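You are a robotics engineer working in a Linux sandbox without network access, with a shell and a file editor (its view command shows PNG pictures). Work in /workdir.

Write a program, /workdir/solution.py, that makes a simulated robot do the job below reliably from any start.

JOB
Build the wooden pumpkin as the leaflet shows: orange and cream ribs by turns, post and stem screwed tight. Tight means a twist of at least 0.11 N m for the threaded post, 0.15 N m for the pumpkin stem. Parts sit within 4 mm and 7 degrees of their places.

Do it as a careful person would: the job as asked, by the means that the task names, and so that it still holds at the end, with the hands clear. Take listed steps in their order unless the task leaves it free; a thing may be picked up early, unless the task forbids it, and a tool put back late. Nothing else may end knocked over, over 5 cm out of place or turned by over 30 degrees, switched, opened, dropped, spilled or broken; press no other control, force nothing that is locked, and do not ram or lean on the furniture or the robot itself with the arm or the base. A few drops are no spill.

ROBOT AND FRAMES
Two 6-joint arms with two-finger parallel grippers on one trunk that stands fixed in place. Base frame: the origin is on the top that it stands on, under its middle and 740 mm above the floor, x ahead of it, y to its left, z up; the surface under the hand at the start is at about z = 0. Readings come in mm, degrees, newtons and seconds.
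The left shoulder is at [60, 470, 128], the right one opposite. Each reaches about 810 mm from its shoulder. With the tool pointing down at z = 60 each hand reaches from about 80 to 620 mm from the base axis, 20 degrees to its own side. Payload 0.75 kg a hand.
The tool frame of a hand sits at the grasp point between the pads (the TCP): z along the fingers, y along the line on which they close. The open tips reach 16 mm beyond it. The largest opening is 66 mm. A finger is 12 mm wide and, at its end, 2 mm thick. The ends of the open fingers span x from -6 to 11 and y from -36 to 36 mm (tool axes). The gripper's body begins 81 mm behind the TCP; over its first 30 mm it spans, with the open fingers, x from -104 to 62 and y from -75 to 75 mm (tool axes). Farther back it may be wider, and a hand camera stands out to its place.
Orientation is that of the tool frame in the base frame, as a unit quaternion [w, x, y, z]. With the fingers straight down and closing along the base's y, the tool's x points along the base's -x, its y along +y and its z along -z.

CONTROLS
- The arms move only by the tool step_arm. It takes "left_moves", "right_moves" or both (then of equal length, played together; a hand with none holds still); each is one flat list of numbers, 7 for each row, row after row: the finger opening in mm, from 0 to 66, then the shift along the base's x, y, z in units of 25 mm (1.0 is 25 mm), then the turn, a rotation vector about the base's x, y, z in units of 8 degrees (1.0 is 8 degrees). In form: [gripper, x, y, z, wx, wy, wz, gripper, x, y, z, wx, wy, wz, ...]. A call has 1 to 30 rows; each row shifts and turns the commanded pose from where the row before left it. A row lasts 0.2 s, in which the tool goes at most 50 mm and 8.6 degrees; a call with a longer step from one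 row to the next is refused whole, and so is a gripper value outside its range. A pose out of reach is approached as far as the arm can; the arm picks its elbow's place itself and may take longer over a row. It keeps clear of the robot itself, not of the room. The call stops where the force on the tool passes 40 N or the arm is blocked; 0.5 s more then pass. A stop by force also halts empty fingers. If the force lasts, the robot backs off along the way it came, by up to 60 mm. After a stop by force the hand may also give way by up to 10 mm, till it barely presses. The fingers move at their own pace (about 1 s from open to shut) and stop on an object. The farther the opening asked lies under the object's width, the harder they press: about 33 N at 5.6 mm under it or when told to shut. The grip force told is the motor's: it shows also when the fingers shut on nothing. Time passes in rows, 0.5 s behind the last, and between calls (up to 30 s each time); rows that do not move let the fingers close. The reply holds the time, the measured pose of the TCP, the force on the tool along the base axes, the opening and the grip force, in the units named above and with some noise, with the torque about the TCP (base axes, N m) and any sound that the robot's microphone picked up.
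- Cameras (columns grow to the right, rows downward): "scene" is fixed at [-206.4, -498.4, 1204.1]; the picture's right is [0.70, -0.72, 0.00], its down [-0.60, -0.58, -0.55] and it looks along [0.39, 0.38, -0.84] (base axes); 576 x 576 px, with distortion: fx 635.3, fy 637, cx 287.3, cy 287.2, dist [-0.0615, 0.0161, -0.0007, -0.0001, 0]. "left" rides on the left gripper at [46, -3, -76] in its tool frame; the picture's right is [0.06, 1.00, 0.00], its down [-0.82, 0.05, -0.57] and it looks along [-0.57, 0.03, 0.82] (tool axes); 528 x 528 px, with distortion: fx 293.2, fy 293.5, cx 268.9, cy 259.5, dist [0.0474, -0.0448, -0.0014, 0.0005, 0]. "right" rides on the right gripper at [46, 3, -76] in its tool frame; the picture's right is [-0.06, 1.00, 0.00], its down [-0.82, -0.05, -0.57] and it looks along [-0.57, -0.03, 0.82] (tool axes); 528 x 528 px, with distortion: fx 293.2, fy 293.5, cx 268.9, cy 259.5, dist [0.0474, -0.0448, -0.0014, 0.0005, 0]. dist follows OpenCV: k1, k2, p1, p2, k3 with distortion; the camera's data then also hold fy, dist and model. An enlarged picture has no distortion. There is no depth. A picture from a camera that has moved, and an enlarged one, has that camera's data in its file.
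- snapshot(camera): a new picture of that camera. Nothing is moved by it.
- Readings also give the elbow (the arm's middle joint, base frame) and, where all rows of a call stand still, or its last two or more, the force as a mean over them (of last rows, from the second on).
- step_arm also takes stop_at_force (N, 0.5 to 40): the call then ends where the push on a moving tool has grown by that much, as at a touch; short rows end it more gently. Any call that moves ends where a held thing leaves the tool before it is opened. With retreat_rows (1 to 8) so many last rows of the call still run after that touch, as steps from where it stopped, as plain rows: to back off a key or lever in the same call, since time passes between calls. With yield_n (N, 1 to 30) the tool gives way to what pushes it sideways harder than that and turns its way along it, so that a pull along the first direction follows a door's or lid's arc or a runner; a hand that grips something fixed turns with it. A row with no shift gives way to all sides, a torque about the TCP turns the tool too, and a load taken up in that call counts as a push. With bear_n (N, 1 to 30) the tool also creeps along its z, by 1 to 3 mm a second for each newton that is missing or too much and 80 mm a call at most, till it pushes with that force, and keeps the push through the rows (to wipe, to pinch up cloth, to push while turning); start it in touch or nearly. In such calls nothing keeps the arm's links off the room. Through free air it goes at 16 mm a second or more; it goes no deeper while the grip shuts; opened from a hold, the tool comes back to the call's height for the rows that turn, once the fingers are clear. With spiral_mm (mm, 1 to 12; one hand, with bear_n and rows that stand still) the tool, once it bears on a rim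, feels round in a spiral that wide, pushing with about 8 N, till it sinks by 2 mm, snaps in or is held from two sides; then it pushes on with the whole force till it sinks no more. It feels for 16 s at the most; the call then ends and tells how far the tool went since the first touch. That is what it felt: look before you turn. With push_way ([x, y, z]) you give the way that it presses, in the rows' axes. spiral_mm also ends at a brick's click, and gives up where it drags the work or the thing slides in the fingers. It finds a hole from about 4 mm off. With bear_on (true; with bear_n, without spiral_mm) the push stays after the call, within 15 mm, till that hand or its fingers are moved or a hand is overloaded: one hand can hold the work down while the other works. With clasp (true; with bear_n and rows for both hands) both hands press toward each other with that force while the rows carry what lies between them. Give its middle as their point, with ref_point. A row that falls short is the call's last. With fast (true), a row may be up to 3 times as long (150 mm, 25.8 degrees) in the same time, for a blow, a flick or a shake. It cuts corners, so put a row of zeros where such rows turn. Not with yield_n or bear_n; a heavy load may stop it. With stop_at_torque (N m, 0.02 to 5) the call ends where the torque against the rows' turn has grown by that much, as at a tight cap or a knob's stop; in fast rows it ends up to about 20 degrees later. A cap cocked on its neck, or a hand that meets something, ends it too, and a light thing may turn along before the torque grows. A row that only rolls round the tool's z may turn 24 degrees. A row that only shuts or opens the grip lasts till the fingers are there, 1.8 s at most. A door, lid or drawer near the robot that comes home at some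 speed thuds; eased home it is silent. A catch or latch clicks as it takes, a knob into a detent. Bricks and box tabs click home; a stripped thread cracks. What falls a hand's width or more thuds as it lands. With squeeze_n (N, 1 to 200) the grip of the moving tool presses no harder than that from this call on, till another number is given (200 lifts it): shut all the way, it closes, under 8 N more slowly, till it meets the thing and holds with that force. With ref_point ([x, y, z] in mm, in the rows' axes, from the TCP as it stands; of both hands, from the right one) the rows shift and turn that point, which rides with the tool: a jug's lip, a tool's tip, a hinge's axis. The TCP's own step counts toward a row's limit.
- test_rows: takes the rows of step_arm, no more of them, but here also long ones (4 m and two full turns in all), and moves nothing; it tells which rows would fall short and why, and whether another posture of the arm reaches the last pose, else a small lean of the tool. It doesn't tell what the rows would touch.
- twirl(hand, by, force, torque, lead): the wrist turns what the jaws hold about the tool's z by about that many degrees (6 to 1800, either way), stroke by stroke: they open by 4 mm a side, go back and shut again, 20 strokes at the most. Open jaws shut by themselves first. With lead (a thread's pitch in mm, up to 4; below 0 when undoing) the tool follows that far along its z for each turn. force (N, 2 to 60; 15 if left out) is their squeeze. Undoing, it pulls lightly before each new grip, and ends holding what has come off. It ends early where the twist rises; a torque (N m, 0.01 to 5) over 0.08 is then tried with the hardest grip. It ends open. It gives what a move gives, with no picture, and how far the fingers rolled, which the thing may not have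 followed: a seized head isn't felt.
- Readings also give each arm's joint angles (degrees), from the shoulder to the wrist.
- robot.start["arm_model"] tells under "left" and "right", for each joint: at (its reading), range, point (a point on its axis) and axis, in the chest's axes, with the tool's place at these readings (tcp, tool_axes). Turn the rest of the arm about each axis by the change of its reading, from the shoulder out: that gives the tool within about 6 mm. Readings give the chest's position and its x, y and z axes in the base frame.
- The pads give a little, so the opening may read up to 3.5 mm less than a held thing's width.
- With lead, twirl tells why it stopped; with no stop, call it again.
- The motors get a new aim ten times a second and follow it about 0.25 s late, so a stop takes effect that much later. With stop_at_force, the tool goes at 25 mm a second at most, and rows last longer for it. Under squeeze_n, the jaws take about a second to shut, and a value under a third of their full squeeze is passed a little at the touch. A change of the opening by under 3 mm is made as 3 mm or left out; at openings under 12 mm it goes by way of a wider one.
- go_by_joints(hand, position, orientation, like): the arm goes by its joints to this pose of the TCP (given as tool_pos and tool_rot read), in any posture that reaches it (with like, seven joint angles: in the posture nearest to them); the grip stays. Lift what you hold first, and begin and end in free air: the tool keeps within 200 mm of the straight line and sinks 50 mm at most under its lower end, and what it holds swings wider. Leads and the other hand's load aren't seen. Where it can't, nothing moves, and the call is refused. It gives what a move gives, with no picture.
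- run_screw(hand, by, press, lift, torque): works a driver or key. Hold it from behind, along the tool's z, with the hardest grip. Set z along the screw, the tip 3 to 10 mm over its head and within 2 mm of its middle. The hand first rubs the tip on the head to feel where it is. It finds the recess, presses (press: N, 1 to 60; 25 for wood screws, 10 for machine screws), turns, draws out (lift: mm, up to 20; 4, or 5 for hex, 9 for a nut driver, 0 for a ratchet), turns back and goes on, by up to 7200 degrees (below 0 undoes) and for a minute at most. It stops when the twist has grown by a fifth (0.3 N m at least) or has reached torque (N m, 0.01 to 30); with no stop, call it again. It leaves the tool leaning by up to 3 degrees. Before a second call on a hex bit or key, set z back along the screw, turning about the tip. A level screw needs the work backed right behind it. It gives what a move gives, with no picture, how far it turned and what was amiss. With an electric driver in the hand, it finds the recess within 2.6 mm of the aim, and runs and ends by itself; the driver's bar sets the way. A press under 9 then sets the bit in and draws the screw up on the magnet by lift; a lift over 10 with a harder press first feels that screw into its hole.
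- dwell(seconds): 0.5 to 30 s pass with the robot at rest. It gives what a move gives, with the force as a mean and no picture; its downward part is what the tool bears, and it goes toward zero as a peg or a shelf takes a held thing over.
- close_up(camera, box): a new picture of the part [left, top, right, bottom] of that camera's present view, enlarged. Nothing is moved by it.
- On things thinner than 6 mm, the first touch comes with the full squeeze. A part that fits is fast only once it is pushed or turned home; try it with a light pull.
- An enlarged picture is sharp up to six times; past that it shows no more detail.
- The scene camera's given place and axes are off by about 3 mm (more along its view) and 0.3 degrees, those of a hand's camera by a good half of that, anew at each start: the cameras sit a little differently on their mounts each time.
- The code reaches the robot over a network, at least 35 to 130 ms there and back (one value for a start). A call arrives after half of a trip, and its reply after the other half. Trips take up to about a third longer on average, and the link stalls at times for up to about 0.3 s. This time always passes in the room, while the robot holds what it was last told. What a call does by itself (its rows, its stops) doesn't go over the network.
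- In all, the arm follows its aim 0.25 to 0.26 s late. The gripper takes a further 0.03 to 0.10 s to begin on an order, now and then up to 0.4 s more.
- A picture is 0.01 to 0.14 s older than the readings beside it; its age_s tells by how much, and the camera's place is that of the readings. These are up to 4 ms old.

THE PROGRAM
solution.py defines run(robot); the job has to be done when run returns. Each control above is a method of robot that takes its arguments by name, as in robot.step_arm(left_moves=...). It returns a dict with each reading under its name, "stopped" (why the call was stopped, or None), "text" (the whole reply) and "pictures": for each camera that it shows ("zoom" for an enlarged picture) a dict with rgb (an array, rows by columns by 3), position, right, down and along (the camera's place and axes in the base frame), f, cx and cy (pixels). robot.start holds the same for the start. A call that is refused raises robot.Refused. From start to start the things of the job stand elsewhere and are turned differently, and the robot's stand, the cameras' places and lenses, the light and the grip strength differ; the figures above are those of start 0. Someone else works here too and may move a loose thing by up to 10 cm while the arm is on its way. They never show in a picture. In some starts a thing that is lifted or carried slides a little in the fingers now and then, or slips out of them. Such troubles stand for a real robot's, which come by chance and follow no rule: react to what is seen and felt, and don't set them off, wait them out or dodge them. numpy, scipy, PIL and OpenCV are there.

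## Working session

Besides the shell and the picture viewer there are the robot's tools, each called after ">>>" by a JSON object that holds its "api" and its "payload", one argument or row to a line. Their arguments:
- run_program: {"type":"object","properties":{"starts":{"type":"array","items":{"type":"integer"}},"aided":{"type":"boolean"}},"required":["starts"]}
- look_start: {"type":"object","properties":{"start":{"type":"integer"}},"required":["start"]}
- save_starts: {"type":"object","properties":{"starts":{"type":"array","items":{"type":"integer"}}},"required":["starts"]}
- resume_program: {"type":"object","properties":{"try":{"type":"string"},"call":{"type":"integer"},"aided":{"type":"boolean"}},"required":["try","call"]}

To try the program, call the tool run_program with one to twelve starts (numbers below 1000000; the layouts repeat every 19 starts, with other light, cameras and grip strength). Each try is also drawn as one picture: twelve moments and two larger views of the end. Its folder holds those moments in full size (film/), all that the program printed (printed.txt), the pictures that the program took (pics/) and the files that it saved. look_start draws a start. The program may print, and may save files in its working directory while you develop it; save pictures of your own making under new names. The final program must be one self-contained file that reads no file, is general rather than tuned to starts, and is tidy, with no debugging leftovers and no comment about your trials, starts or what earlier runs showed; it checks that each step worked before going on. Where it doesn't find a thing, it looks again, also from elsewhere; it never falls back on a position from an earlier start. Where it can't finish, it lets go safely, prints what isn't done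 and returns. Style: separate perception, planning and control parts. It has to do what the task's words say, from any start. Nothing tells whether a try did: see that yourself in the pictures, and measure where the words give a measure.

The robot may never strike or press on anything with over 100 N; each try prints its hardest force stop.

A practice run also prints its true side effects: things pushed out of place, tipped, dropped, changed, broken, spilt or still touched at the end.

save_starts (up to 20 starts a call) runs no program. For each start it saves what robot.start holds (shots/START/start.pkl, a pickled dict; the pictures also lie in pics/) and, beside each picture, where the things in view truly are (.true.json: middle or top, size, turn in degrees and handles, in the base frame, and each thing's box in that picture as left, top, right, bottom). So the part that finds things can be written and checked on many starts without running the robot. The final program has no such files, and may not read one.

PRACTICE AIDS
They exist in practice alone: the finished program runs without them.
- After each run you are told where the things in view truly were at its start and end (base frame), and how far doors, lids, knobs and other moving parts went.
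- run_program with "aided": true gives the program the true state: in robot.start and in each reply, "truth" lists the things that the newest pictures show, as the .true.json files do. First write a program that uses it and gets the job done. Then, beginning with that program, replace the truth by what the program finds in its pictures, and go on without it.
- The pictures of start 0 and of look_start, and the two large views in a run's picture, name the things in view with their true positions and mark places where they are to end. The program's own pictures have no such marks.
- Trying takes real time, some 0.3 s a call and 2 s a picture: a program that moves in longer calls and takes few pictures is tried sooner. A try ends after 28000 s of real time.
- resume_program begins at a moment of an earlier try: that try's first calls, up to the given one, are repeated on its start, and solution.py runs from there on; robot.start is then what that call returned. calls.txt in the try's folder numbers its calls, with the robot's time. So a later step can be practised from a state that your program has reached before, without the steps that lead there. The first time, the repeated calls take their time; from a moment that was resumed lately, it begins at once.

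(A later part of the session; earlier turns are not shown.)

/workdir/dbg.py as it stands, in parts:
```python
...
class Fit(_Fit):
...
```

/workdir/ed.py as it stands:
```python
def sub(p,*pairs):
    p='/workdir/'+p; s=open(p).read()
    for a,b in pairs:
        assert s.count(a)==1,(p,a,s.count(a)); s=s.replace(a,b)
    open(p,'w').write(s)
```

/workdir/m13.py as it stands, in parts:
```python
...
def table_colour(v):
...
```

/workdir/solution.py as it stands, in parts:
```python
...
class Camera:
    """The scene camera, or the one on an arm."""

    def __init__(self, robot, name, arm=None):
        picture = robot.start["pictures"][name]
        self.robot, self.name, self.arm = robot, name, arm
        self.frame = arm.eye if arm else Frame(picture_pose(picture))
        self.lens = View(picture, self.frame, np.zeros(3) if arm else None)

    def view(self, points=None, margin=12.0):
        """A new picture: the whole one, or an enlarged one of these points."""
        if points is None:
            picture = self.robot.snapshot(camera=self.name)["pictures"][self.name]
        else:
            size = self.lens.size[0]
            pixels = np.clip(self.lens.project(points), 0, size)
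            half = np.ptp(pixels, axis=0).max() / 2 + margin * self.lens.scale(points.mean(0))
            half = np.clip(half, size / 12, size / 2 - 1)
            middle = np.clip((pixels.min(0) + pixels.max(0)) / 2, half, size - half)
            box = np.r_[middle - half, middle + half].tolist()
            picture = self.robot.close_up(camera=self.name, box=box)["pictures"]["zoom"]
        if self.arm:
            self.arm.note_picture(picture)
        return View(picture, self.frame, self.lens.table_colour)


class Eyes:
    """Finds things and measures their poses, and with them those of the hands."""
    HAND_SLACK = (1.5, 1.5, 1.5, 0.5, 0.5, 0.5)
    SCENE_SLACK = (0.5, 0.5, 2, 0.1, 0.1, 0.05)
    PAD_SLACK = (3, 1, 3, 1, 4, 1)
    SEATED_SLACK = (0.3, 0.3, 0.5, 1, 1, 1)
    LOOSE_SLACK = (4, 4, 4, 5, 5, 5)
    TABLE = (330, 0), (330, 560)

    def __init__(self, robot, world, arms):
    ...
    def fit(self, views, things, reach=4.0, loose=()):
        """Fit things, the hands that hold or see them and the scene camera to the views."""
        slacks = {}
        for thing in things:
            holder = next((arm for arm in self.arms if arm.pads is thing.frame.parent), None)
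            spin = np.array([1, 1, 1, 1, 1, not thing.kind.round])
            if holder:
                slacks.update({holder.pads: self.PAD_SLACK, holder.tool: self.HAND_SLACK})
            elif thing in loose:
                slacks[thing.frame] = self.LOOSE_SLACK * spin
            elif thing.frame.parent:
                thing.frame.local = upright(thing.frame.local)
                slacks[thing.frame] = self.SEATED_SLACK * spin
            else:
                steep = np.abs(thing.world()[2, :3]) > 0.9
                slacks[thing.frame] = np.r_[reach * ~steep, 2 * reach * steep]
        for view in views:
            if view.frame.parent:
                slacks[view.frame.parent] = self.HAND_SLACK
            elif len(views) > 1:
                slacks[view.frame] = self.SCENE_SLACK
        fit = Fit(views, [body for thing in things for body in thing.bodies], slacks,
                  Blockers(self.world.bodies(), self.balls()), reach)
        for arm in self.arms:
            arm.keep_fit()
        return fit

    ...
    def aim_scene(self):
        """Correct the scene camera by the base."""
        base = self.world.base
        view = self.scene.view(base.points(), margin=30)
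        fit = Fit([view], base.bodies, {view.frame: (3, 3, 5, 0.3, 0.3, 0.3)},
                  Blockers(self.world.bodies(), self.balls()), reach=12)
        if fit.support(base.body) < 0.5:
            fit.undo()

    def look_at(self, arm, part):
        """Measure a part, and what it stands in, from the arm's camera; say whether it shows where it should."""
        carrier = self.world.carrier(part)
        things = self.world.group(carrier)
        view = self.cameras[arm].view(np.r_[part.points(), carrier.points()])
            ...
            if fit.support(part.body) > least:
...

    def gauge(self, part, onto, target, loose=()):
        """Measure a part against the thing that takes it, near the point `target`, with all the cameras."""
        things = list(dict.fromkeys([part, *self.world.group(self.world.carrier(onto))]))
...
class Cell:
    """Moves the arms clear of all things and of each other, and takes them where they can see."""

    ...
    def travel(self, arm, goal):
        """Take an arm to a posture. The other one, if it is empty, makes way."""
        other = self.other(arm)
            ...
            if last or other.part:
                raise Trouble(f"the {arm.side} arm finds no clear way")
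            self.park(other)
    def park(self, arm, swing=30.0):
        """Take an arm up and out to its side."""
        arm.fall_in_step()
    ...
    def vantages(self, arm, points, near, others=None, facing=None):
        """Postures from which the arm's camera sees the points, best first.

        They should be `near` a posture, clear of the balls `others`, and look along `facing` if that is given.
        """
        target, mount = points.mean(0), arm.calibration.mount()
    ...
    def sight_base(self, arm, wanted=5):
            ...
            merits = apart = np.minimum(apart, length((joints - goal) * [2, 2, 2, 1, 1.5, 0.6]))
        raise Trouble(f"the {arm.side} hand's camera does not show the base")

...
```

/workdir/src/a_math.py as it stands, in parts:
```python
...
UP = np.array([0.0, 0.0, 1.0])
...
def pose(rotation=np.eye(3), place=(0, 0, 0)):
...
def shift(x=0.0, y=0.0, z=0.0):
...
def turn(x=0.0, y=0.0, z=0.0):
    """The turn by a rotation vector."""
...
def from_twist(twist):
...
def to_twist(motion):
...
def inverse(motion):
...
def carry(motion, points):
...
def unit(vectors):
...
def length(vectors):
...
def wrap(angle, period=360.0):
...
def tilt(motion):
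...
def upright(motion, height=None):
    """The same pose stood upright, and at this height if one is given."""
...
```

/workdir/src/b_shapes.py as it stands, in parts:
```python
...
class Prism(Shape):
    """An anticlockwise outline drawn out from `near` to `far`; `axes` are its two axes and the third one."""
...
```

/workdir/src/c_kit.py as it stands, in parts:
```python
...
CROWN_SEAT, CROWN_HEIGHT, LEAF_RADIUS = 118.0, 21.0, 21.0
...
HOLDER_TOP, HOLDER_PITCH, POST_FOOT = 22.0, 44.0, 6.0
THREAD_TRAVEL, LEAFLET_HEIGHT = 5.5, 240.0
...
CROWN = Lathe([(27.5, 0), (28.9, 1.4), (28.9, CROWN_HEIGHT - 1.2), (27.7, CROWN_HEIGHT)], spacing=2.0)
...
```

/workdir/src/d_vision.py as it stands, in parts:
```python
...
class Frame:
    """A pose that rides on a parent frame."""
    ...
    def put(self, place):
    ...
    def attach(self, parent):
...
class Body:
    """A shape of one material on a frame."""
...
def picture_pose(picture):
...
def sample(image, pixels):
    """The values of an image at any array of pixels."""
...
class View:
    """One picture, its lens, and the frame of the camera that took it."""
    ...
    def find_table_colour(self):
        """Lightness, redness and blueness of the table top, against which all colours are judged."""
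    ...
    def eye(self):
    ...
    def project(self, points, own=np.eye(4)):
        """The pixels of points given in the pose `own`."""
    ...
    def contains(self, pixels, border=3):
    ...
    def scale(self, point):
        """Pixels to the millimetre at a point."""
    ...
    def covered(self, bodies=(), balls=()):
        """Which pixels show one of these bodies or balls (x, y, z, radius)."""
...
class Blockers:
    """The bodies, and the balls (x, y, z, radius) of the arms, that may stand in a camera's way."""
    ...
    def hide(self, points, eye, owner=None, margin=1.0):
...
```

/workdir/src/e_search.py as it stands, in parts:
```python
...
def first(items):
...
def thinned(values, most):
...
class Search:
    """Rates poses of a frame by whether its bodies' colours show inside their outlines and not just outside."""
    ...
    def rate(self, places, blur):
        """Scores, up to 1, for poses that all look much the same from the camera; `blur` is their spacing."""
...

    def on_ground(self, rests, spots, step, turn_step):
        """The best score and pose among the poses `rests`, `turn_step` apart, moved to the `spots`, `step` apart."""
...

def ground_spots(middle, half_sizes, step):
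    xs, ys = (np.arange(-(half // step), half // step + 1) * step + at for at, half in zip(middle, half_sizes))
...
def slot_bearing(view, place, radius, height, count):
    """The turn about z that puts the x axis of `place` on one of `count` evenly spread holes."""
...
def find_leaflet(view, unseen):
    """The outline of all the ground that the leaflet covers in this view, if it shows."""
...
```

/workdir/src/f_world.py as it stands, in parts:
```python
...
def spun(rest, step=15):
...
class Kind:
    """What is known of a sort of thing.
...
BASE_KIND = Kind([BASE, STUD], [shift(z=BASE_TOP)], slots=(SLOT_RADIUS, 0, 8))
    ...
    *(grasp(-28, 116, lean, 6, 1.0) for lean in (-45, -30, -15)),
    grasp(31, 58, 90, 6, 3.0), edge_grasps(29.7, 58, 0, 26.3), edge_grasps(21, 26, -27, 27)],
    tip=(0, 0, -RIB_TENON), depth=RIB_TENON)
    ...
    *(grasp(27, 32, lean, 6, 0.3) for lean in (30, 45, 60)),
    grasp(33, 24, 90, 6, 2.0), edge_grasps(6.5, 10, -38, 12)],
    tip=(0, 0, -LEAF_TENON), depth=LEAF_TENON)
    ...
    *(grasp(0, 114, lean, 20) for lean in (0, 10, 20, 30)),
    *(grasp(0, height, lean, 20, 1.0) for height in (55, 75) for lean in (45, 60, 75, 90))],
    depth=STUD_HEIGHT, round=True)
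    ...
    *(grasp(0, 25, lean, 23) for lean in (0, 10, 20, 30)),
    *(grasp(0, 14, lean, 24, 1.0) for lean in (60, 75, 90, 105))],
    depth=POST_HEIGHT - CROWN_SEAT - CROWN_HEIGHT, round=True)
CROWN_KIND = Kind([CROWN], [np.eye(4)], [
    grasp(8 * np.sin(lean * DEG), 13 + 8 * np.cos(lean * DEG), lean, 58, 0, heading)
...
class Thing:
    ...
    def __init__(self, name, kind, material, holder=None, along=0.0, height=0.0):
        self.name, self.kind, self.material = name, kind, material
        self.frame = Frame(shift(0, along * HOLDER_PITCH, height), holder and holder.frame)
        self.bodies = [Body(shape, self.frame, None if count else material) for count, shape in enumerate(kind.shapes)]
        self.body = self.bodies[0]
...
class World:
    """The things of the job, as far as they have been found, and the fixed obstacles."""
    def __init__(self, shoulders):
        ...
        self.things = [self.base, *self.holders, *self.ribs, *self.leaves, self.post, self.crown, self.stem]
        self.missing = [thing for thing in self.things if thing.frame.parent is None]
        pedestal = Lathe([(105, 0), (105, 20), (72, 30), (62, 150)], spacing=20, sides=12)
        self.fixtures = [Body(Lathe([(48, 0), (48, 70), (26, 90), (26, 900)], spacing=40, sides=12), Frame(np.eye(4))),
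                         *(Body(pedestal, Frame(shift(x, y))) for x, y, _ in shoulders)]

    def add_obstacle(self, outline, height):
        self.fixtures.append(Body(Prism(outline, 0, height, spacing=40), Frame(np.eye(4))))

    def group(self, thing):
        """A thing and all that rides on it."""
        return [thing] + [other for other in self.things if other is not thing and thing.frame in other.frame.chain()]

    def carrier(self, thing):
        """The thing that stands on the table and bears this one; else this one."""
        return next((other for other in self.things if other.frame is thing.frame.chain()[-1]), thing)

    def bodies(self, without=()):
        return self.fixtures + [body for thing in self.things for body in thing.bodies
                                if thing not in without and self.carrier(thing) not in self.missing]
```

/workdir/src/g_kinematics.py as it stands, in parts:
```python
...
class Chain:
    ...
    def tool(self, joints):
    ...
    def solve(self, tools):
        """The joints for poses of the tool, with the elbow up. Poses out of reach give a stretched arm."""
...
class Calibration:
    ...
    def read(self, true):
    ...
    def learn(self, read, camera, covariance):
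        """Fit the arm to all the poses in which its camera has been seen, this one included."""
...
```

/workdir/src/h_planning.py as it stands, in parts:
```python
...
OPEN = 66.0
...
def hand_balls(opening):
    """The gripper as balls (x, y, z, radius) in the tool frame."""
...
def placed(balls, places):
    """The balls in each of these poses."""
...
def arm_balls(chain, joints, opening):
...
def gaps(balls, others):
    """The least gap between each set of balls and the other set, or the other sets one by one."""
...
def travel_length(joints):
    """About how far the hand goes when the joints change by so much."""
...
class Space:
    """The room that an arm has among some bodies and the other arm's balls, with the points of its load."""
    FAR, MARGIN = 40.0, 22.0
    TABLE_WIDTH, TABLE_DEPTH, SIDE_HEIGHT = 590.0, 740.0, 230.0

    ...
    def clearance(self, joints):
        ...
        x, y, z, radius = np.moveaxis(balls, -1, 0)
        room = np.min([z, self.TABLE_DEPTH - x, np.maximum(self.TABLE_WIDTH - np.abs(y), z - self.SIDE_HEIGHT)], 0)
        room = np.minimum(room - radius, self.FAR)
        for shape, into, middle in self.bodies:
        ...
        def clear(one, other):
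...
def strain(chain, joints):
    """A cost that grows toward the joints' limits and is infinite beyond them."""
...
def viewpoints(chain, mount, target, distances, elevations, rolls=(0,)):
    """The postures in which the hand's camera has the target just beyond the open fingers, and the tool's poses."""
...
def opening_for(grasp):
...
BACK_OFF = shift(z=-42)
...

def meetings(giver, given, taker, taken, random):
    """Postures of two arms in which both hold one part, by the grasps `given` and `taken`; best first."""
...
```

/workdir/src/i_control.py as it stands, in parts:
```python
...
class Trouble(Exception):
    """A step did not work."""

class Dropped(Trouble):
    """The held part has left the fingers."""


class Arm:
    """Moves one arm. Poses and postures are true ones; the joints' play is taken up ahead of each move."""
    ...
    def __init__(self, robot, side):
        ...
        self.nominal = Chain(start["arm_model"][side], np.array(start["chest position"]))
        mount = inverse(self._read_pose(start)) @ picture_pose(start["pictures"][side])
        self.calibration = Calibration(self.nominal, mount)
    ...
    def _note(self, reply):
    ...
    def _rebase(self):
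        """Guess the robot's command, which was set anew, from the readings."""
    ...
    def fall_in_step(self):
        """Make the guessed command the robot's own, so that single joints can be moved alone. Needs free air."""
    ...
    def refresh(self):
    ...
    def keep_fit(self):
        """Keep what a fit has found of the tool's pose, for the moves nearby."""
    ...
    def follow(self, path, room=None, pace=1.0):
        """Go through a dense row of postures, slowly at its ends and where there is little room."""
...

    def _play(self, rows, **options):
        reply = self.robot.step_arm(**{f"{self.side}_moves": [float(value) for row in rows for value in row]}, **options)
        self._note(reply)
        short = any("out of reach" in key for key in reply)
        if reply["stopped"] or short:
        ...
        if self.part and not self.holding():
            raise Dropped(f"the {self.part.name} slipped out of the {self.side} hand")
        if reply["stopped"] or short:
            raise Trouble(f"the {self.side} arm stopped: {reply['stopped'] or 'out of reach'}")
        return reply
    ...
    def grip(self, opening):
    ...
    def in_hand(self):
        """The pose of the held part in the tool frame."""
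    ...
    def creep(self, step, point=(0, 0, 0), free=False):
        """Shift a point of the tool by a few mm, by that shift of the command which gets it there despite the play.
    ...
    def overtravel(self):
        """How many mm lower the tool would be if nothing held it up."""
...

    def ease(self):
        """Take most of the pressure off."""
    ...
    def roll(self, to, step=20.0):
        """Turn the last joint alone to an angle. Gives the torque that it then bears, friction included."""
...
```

```bash
cd /workdir; cp -r src old/src_ctx5; python - <<'E'
from ed import sub
# ---- search
s=open('src/e_search.py').read()
i,j=s.index('    def on_ground('),s.index('def ground_spots')
s=s[:i]+'''    def on_ground(self, rests, spots, step):
        """Scores and poses, best first, among the poses `rests` moved to the `spots`, which are `step` apart."""
        view, body, found = self.view, self.bodies[0], []
        middle = carry(rests[0] @ self.offsets[0], body.shape.middle)
        width = int(np.clip(1.2 * body.shape.radius * view.scale(spots.mean(0)), 3, 99))
        pixels = view.project(spots + middle * UP)
        likely = sample(cv2.blur(self.masks[body.material], (width, width)), pixels) > 0.08
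        spots = spots[likely & view.contains(pixels, -width)]
        tiles = np.round(spots[:, :2] / (0.3 * view.eye()[2]))
        for tile in np.unique(tiles, axis=0):
            near = spots[(tiles == tile).all(1)]
            for rest in rests:
                places = np.repeat(rest[None], len(near), 0)
                places[:, :3, 3] += near
                scores = self.rate(places, 0.6 * step)
                found.append((scores.max(), places[scores.argmax()]))
        found.sort(key=first, reverse=True)
        sides_up = {tuple(place[2].round(1)): place for _, place in found[::-1]}
        places = distinct([place for _, place in found[:5]] + list(sides_up.values()))
        steps = [step / 2, step / 2, 0, 0, 0, 6 * (len(rests) > 1)]
        return sorted((polish([self], place, steps, pose(place[:3, :3].T)) for place in places), key=first, reverse=True)


def polish(searches, place, steps, pivot=np.eye(4), rounds=3):
    """Improve a pose by ever smaller `steps` along and about the axes of `pivot`, a pose in its own frame."""
    steps = np.array(steps, float)
    twists = np.array(list(itertools.product(*((-1, 0, 1) if step else (0,) for step in steps))))
    for _ in range(rounds):
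        moves = np.array([pivot @ from_twist(twist * steps) @ inverse(pivot) for twist in twists])
        for _ in range(4):
            scores = np.mean([search.rate(place @ moves, 0.7 * steps[:3].max()) for search in searches], 0)
            if scores.max() <= scores[len(moves) // 2]:
                break
            place = place @ moves[scores.argmax()]
        steps /= 2
    return scores.max(), place


def distinct(places):
    """These poses without those that are nearly the same as an earlier one."""
    return [place for count, place in enumerate(places)
            if all(length(to_twist(inverse(other) @ place)) > 6 for other in places[:count])]


'''+s[j:]
open('src/e_search.py','w').write(s)
# ---- world
sub('src/f_world.py',
("*(grasp(0, height, lean, 20, 1.0) for height in (55, 75) for lean in (45, 60, 75, 90))]","*(grasp(8, height, lean, 20, 1.0) for height in (45, 75) for lean in (60, 75, 90))]"),
("*(grasp(0, 14, lean, 24, 1.0) for lean in (60, 75, 90, 105))]","*(grasp(7, 14, lean, 24, 1.0) for lean in (60, 75, 90, 105))]"),
("    grasp(31, 58, 90, 6, 3.0), edge_grasps","    grasp(31, 58, 90, 6, 3.0), grasp(14, 17, 135, 6, 3.0), edge_grasps"),
("grasp(33, 24, 90, 6, 2.0), edge","grasp(33, 24, 90, 6, 2.0), grasp(0, 0, 180, 6, 3.0), edge"),
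("CROWN_KIND = Kind([CROWN], [np.eye(4)], [","CROWN_KIND = Kind([CROWN], [np.eye(4), shift(z=CROWN_HEIGHT) @ turn(x=180)], ["),
("""        self.frame = Frame(shift(0, along * HOLDER_PITCH, height), holder and holder.frame)
""","""        self.holder, self.home = holder, shift(0, along * HOLDER_PITCH, height)
        self.frame = Frame(self.home, holder and holder.frame)
"""),
("""        self.missing = [thing for thing in self.things if thing.frame.parent is None]
""","""        self.missing, self.mounted = self.standing(), {}
"""),
("""                         *(Body(pedestal, Frame(shift(x, y))) for x, y, _ in shoulders)]

    def add_obstacle(self, outline, height):
        self.fixtures.append(Body(Prism(outline, 0, height, spacing=40), Frame(np.eye(4))))
""","""                         *(Body(pedestal, Frame(shift(x, y))) for x, y, _ in shoulders)]

    def add_leaflet(self, outline):
        self.fixtures.append(Body(Prism(outline, 0, LEAFLET_HEIGHT, spacing=40), Frame(np.eye(4)), "paper"))

    def standing(self):
        \"\"\"The things that are neither held nor in another one.\"\"\"
        return [thing for thing in self.things if thing.frame.parent is None]

    def lose(self, thing):
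        thing.frame.attach(None)
        self.mounted.pop(thing, None)
        if thing not in self.missing:
            self.missing.append(thing)
"""))
sub('src/h_planning.py',
("    TABLE_WIDTH, TABLE_DEPTH, SIDE_HEIGHT = 590.0, 740.0, 230.0","    TABLE_WIDTH, TABLE_DEPTH, SIDE_HEIGHT, FLOOR = 590.0, 740.0, 230.0, -4.0"),
("room = np.min([z, self.TABLE_DEPTH - x, np.maximum(self.TABLE_WIDTH - np.abs(y), z - self.SIDE_HEIGHT)], 0)\n        room = np.minimum(room - radius, self.FAR)",
 "sides = np.maximum(self.TABLE_WIDTH - np.abs(y), z - self.SIDE_HEIGHT)\n        room = np.minimum(np.min([z - self.FLOOR, self.TABLE_DEPTH - x, sides], 0) - radius, self.FAR)"))
s=open('src/h_planning.py').read()
s=s[:s.index('def meetings(')]+'''def leave_room(given, taken):
    """Whether two hands can hold a part by these grasps, come there and leave."""
    hands = [placed(hand_balls(opening_for(grasp)), np.array([grasp.place, grasp.place @ BACK_OFF])).reshape(-1, 4)
             for grasp in (given, taken)]
    return gaps(*hands) > 3


def meetings(giver, given, taker, taken, random):
    """Postures in which two arms hold one part by the grasps `given` and `taken`, and drawn back; best first."""
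    places = np.tile(np.eye(4), (6000, 1, 1))
    places[:, :3, :3] = Rotation.random(len(places), random_state=random).as_matrix()
    places[:, :3, 3] = random.uniform((260, -120, 260), (430, 120, 380), (len(places), 3))
    places = places @ inverse(taken.place)
    giving, taking = (chain.solve(np.array([places @ grasp.place, places @ grasp.place @ BACK_OFF @ BACK_OFF]))
                      for chain, grasp in ((giver, given), (taker, taken)))
    costs = sum(strain(chain, joints).sum(0) + (joints[0, :, 3:] ** 2 / [100 ** 2, 200 ** 2, 130 ** 2]).sum(1)
                + np.where(np.abs(joints[1] - joints[0]).max(1) > 45, np.inf, 0)
                for chain, joints in ((giver, giving), (taker, taking)))
    return [(giving[:, k], taking[:, k]) for k in np.argsort(costs)[:60] if costs[k] < np.inf]


def parking_postures(chain, eye, count=3):
    """Raised postures that hide little of the table from an eye; each shows most of what the ones before hide."""
    postures = np.array([(chain.outward * swing, lean, 68 - lean, 0, 100, 0)
                         for swing in (0, 25, 50, 75) for lean in (-40, -15, 5)], float)
    points = np.concatenate([ground_spots((330, 0), (230, 460), 25) + height * UP for height in (0, 120)])
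    weights = 1 + 4 * (length(points[:, :2] - (240, -30)) < 150)
    hidden = np.array([Blockers(balls=arm_balls(chain, joints, OPEN)).hide(points, eye) for joints in postures])
    chosen, unseen = [], np.ones(len(points), bool)
    for _ in range(count):
        costs = hidden @ (weights * (unseen + 0.05)) + 3 * np.abs(np.abs(postures[:, 0]) - 25) / 25
        chosen.append(next(k for k in np.argsort(costs) if k not in chosen))
        unseen &= hidden[chosen[-1]]
    return postures[chosen]


'''
open('src/h_planning.py','w').write(s)
sub('src/i_control.py',
('''class Dropped(Trouble):
    """The held part has left the fingers."""


''',''),
('''        reply = self.robot.step_arm(**{f"{self.side}_moves": [float(value) for row in rows for value in row]}, **options)
        self._note(reply)
''','''        try:
            reply = self.robot.step_arm(**{f"{self.side}_moves": [float(value) for row in rows for value in row]})
        except self.robot.Refused as refusal:
            self._rebase()
            raise Trouble(f"the {self.side} arm refused a move: {refusal}") from None
        self._note(reply)
'''),("def _play(self, rows, **options):","def _play(self, rows):"),
('raise Dropped(','raise Trouble('),
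('''    def ease(self):''','''    def touch_down(self, most=6.0):
        """Go on along the fingers till their tips rest lightly on something."""
        for _ in range(int(most / 1.5)):
            self.creep(1.5 * self.tool.world()[:3, 2])
            if self.overtravel() > 2:
                break
        self.ease()

    def ease(self):'''))
E
cat > src/j_eyes.py <<'E'
# =====================================================================================
# Perception: keeping the world in line with what the cameras show
# =====================================================================================

class Camera:
    """The scene camera, or the one on an arm."""

    def __init__(self, robot, name, arm=None):
        picture = robot.start["pictures"][name]
        self.robot, self.name = robot, name
        self.frame = arm.eye if arm else Frame(picture_pose(picture))
        self.lens = View(picture, self.frame, np.zeros(3) if arm else None)

    def faces(self, point):
        return self.lens.contains(self.lens.project(point))

    def view(self, points=None, margin=12.0):
        """A new picture: the whole one, or an enlarged one of these points."""
        if points is None:
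            picture = self.robot.snapshot(camera=self.name)["pictures"][self.name]
        else:
            size = self.lens.size[0]
            pixels = np.clip(self.lens.project(points), 0, size)
            half = np.ptp(pixels, axis=0).max() / 2 + margin * self.lens.scale(points.mean(0))
            half = np.clip(half, size / 12, size / 2 - 1)
            middle = np.clip((pixels.min(0) + pixels.max(0)) / 2, half, size - half)
            box = np.r_[middle - half, middle + half].tolist()
            picture = self.robot.close_up(camera=self.name, box=box)["pictures"]["zoom"]
        return View(picture, self.frame, self.lens.table_colour)


class Eyes:
    """Finds things and measures their poses, and with them those of the hands."""
    HAND_SLACK = (1.5, 1.5, 1.5, 0.5, 0.5, 0.5)
    SCENE_SLACK = (0.5, 0.5, 2, 0.1, 0.1, 0.05)
    PAD_SLACK = (3, 1, 3, 1, 4, 1)
    SEATED_SLACK = (0.3, 0.3, 0.5, 1, 1, 1)
    LOOSE_SLACK = (4, 4, 4, 5, 5, 5)
    TABLE = (330, 0), (330, 560)

    def __init__(self, robot, world, arms):
        self.world, self.arms = world, arms
        self.scene = Camera(robot, "scene")
        self.cameras = {arm: Camera(robot, arm.side, arm) for arm in arms}

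    def balls(self):
        return np.concatenate([arm.balls() for arm in self.arms])

    def holder(self, thing):
        return next((arm for arm in self.arms if arm.pads is thing.frame.parent), None)

    def fit(self, views, things, reach=4.0, loose=()):
        """Fit things, the hands that hold or see them and the scene camera to the views."""
        slacks = {}
        for thing in things:
            holder, spin = self.holder(thing), np.array([1, 1, 1, 1, 1, not thing.kind.round])
            if holder:
                slacks.update({holder.pads: self.PAD_SLACK, holder.tool: self.HAND_SLACK})
            elif thing in loose:
                slacks[thing.frame] = self.LOOSE_SLACK * spin
            elif thing.frame.parent:
                thing.frame.local = upright(thing.frame.local)
                slacks[thing.frame] = self.SEATED_SLACK * spin
            else:
                steep = np.abs(thing.world()[2, :3]) > 0.9
                slacks[thing.frame] = np.r_[reach * ~steep, 2 * reach * steep]
        for view in views:
            if view.frame.parent:
                slacks[view.frame.parent] = self.HAND_SLACK
            elif len(views) > 1:
                slacks[view.frame] = self.SCENE_SLACK
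        fit = Fit(views, [body for thing in things for body in thing.bodies], slacks,
                  Blockers(self.world.bodies(), self.balls()), reach)
        for arm in self.arms:
            arm.keep_fit()
        return fit

    def undo(self, fit):
        fit.undo()
        for arm in self.arms:
            arm.keep_fit()

    def searcher(self, view, thing):
        """A search for a thing, with what it bears, where the view shows nothing else that is known."""
        group = self.world.group(thing)
        others = self.world.bodies(without=group)
        return Search(view, thing.frame, [member.body for member in group], view.covered(others, self.balls()),
                      view.covered([body for body in others if body.material]))

    def search(self, view, thing, area):
        """Scores and poses of a thing on the table, best first."""
        step, rests = np.clip(thing.body.shape.radius / 5, 4, 12), thing.kind.rests
        if len(self.world.group(thing)) > 1:
            rests = spun(rests[0], 12)
        return self.searcher(view, thing).on_ground(rests, ground_spots(*area, step), step) or [(0.0, None)]

    def measure(self, view, thing):
        """Fit a thing on the table, with what it bears, to a view. Tells how well it shows there, up to 1."""
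        group = self.world.group(thing)
        fit = self.fit([view], group, reach=9)
        if thing.kind.slots and len(group) == 1 and fit.support(thing.body, rims=True) < 0.5:
            by = slot_bearing(view, thing.world(), *thing.kind.slots)
            thing.frame.put(thing.world() @ turn(z=wrap(by, 360 / thing.kind.slots[2])))
            fit = self.fit([view], group, reach=3)
        return np.mean([max(fit.support(member.body), fit.support(member.body, rims=True))
                        + 0.1 * fit.support(member.body, rims=True) for member in group])

    def confirm(self, camera, thing, places):
        """Put a thing at that one of some poses close together which shows best; say whether any shows."""
        group, results = self.world.group(thing), []
        starts = [member.frame.local for member in group]
        thing.frame.put(places[0])
        view = camera.view(np.concatenate([member.points() for member in group]), margin=25)
        for place in places:
            thing.frame.put(place)
            results.append((self.measure(view, thing), [member.frame.local for member in group]))
            for member, start in zip(group, starts):
                member.frame.local = start
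        support, found = max(results, key=first)
        if support > 0.45:
            for member, local in zip(group, found):
                member.frame.local = local
        return support > 0.45

    def find(self, camera, area=TABLE):
        """Look for the missing things in one picture. Those that show best are taken first."""
        view, missing = camera.view(), self.world.missing
        scores = {thing: self.search(view, thing, area)[0][0] + thing.body.shape.radius / 200 for thing in missing}
        for thing in sorted(missing, key=scores.get, reverse=True):
            found = self.search(view, thing, area)
            best, middle = found[0][0], thing.body.shape.middle
            if best > 0.2:
                missing.remove(thing)
                places = [place for score, place in found if score > 0.7 * best
                          and length(carry(place, middle) - carry(found[0][1], middle)) < 30]
                if not self.confirm(camera, thing, distinct(places)):
                    missing.append(thing)

    def note_leaflet(self):
        view = self.scene.view()
        outline = find_leaflet(view, view.covered(balls=self.balls()))
        if outline is not None:
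            self.world.add_leaflet(outline)

    def sight_base(self, arm):
        """Calibrate an arm by where the base shows its camera to be; say whether the base shows."""
        camera, base = self.cameras[arm], self.world.base
        view = camera.view()
        if not camera.lens.table_colour.any():
            view.table_colour = camera.lens.table_colour = view.find_table_colour()
        view.frame = Frame(arm.eye.world())
        search = Search(view, base.frame, [base.body], view.covered(balls=self.balls()))
        _, place = polish([search], base.world(), (16, 16, 0, 0, 0, 0))
        place = place @ turn(z=wrap(slot_bearing(view, place, *BASE_KIND.slots), 45))
        view.frame.put(base.world() @ inverse(place) @ view.frame.world())
        blockers = Blockers(self.world.bodies(), placed(self.balls(), view.frame.world() @ inverse(arm.eye.world())))
        for reach in (10, 3):
            fit = Fit([view], base.bodies, {view.frame: (25, 25, 25, 6, 6, 6)}, blockers, reach)
        if min(fit.support(base.body), fit.support(base.body, rims=True)) < 0.55:
            return False
        arm.calibration.learn(arm.read, view.frame.world(), np.linalg.inv(fit.information))
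        arm.refresh()
        return True

    def aim_scene(self):
        """Correct the scene camera by the base."""
        base = self.world.base
        view = self.scene.view(base.points(), margin=30)
        fit = Fit([view], base.bodies, {view.frame: (3, 3, 5, 0.3, 0.3, 0.3)},
                  Blockers(self.world.bodies(), self.balls()), reach=12)
        if fit.support(base.body) < 0.5:
            fit.undo()

    def look_at(self, arm, part):
        """Measure a part, and what it stands in, from the arm's camera; say whether it shows where it should."""
        carrier = self.world.carrier(part)
        things, points = self.world.group(carrier), np.r_[part.points(), carrier.points()]
        loose = [part] if tilt(part.world()) > 3 and part is carrier else []
        views = [camera.view(points) for camera in [self.cameras[arm]] + [self.scene] * len(loose)]
        for reach in (4, 9):
            fit = self.fit(views, things, reach, loose)
            if fit.support(part.body, views[0]) > 0.55 - 0.01 * reach:
                return True
            self.undo(fit)
        return False

    def gauge(self, part, onto, target, loose=()):
        """Measure a part against the thing that takes it, near the point `target`, with all the cameras."""
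        things = list(dict.fromkeys([part, *self.world.group(self.world.carrier(onto))]))
        points = np.r_[part.points(), target + 45 * np.r_[np.eye(3)[:2], -np.eye(3)[:2]]]
        views = [camera.view(points) for camera in (self.scene, *self.cameras.values()) if camera.faces(target)]
        fit = self.fit(views, things, 5, loose)
        if fit.support(part.body) < 0.7 and self.holder(part):
            support, pads = fit.support(part.body), self.holder(part).pads
            before = pads.local
            self.trace_slip(views, part)
            fit = self.fit(views, things, 5)
            if fit.support(part.body) < support:
                pads.local = before
                fit = self.fit(views, things, 2)
        return fit

    def trace_slip(self, views, part):
        """Search for how a held part has slid and turned between the pads."""
        pads, pivot = self.holder(part).pads, inverse(part.frame.local)
        searches = [self.searcher(view, part) for view in views]
        starts = [pads.world() @ turn(y=angle) @ part.frame.local for angle in (0, -15, 15)]
        _, place = max((polish(searches, start, (4, 0, 4, 0, 5, 0), pivot) for start in starts), key=first)
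        pads.put(place @ pivot)


E
cat > src/k_cell.py <<'E'
# =====================================================================================
# Control: the two arms among the things
# =====================================================================================

class Cell:
    """Moves the arms clear of all things and of each other, and takes them where they can see."""
    LOOKOUTS = (230, 130), (430, 130), (430, 380), (210, 330)

    def __init__(self, robot):
        self.arms = [Arm(robot, side) for side in ("left", "right")]
        self.world = World([arm.chain.shoulder for arm in self.arms])
        self.eyes = Eyes(robot, self.world, self.arms)
        self.parks = {arm: parking_postures(arm.chain, self.eyes.scene.lens.eye()) for arm in self.arms}
        self.random = np.random.default_rng(0)

    def other(self, arm):
        return self.arms[1 - self.arms.index(arm)]

    def space(self, arm, others=None):
        load = carry(arm.in_hand(), arm.part.kind.points) if arm.part else np.zeros((0, 3))
        return Space(arm.chain, arm.gap, self.world.bodies(without=[arm.part]),
                     self.other(arm).balls() if others is None else others, load)

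    def go(self, arm, goal):
        """Take an arm to a posture if there is a clear way; say whether there is."""
        arm.fall_in_step()
        if travel_length(goal - arm.joints) < 15:
            return True
        space = self.space(arm)
        path = space.path(arm.joints, goal, self.random)
        if path is not None:
            arm.fix = np.eye(4)
            arm.follow(path, space.clearance(path))
        return path is not None

    def park(self, arm, choice=0):
        """Take an arm up and out to its side."""
        if not any(self.go(arm, goal) for goal in np.roll(self.parks[arm], -choice, 0)):
            raise Trouble(f"the {arm.side} arm finds no clear way")

    def travel(self, arm, goal):
        """Take an arm to a posture. The other one, if it is empty, makes way."""
        other = self.other(arm)
        if other.part or gaps(arm_balls(arm.chain, goal, arm.gap), other.balls()) > Space.MARGIN:
            if self.go(arm, goal):
                return
        if not other.part:
            self.park(other)
            if self.go(arm, goal):
                return
        raise Trouble(f"the {arm.side} arm finds no clear way")

    def vantages(self, arm, points, near, others=None, facing=None, distances=(180, 230, 300)):
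        """Postures from which the arm's camera sees the points, best first.

        They should be `near` a posture, clear of the balls `others`, and look a way that `facing` rates highly.
        """
        target, mount = points.mean(0), arm.calibration.mount
        joints, tools = viewpoints(arm.chain, mount, target, distances, (20, 35, 50, 65, 80))
        room = self.space(arm, others).clearance(joints) if len(joints) else np.zeros(0)
        joints, eyes = joints[room > 25], (tools @ mount)[room > 25, :3, 3]
        blockers = Blockers(self.world.bodies(), self.other(arm).balls())
        scores = np.array([1 - blockers.hide(points, eye).mean() for eye in eyes]) * (230 / length(eyes - target)) ** 0.5
        if facing is not None:
            scores *= 0.3 + facing(unit(target - eyes))
        return joints[np.argsort(travel_length(joints - near) / 4000 + strain(arm.chain, joints) / 30 - scores)]

    def survey(self):
        """Find the things on the table, and learn how the arms and cameras truly stand."""
        for arm in self.arms:
            self.park(arm)
        self.eyes.note_leaflet()
        self.search_by_scene()
        if self.world.base in self.world.missing:
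            raise Trouble("the base is not to be seen")
        for arm in self.arms:
            self.calibrate(arm)
        self.eyes.aim_scene()
        self.take_stock()

    def calibrate(self, arm, wanted=6):
        """Look at the base in postures that differ much."""
        base = self.world.base
        joints, tools = viewpoints(arm.chain, arm.calibration.mount, base.world()[:3, 3], (240, 290),
                                   (45, 60, 75), (-60, 0, 60))
        good = (self.space(arm).clearance(joints) > 35) & (arm.chain.room(joints) > 8)
        joints, steepness = joints[good], -(tools @ arm.calibration.mount)[good, 2, 2]
        merits, apart = steepness - length(joints[:, 3:]) / 1000, np.full(len(joints), np.inf)
        arm.calibration.sightings.clear()
        for _ in range(2 * wanted):
            goal = joints[np.argmax(merits)]
            self.travel(arm, goal)
            if self.eyes.sight_base(arm) and len(arm.calibration.sightings) == wanted:
                return self.park(arm)
            merits = apart = np.minimum(apart, length((joints - goal) * [2, 2, 2, 1, 1.5, 0.6]))
        raise Trouble(f"the {arm.side} hand's camera does not show the base")

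    def take_stock(self):
        """See that the things on the table are still where they were, and look for those that are not."""
        world, eyes = self.world, self.eyes
        for thing in world.standing():
            if thing not in world.missing and eyes.in_sight(thing) and not eyes.confirm(eyes.scene, thing, [thing.world()]):
                world.lose(thing)
        self.search_by_scene()
        self.search_by_hands()

    def search_by_scene(self):
        """Look for missing things with the scene camera, and with the arms out of its way in several postures."""
        for choice in range(3):
            if self.world.missing:
                for arm in self.arms:
                    self.park(arm, choice)
                self.eyes.find(self.eyes.scene)

    def search_by_hands(self):
        for (x, y), arm in itertools.product(self.LOOKOUTS, self.arms):
            if self.world.missing and not arm.part:
                middle = np.array([x, y * arm.chain.outward])
                for joints in self.vantages(arm, ground_spots(middle, (80, 80), 40), arm.joints, distances=(340, 400),
                                            facing=lambda ways: ways[:, 2] ** 4)[:1]:
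                    arm.grip(OPEN)
                    self.travel(arm, joints)
                    self.eyes.find(self.eyes.cameras[arm], (middle, (190, 190)))


E
python - <<'E'
from ed import sub
sub('src/j_eyes.py',('''    def measure(self, view, thing):''','''    def in_sight(self, thing):
        """Whether the scene camera should see most of a thing and what it bears."""
        group = self.world.group(thing)
        points = np.concatenate([thinned(member.points(), 20) for member in group])
        return Blockers(self.world.bodies(without=group), self.balls()).hide(points, self.scene.lens.eye()).mean() < 0.3

    def measure(self, view, thing):'''))
E
```

```text
(no output)
```

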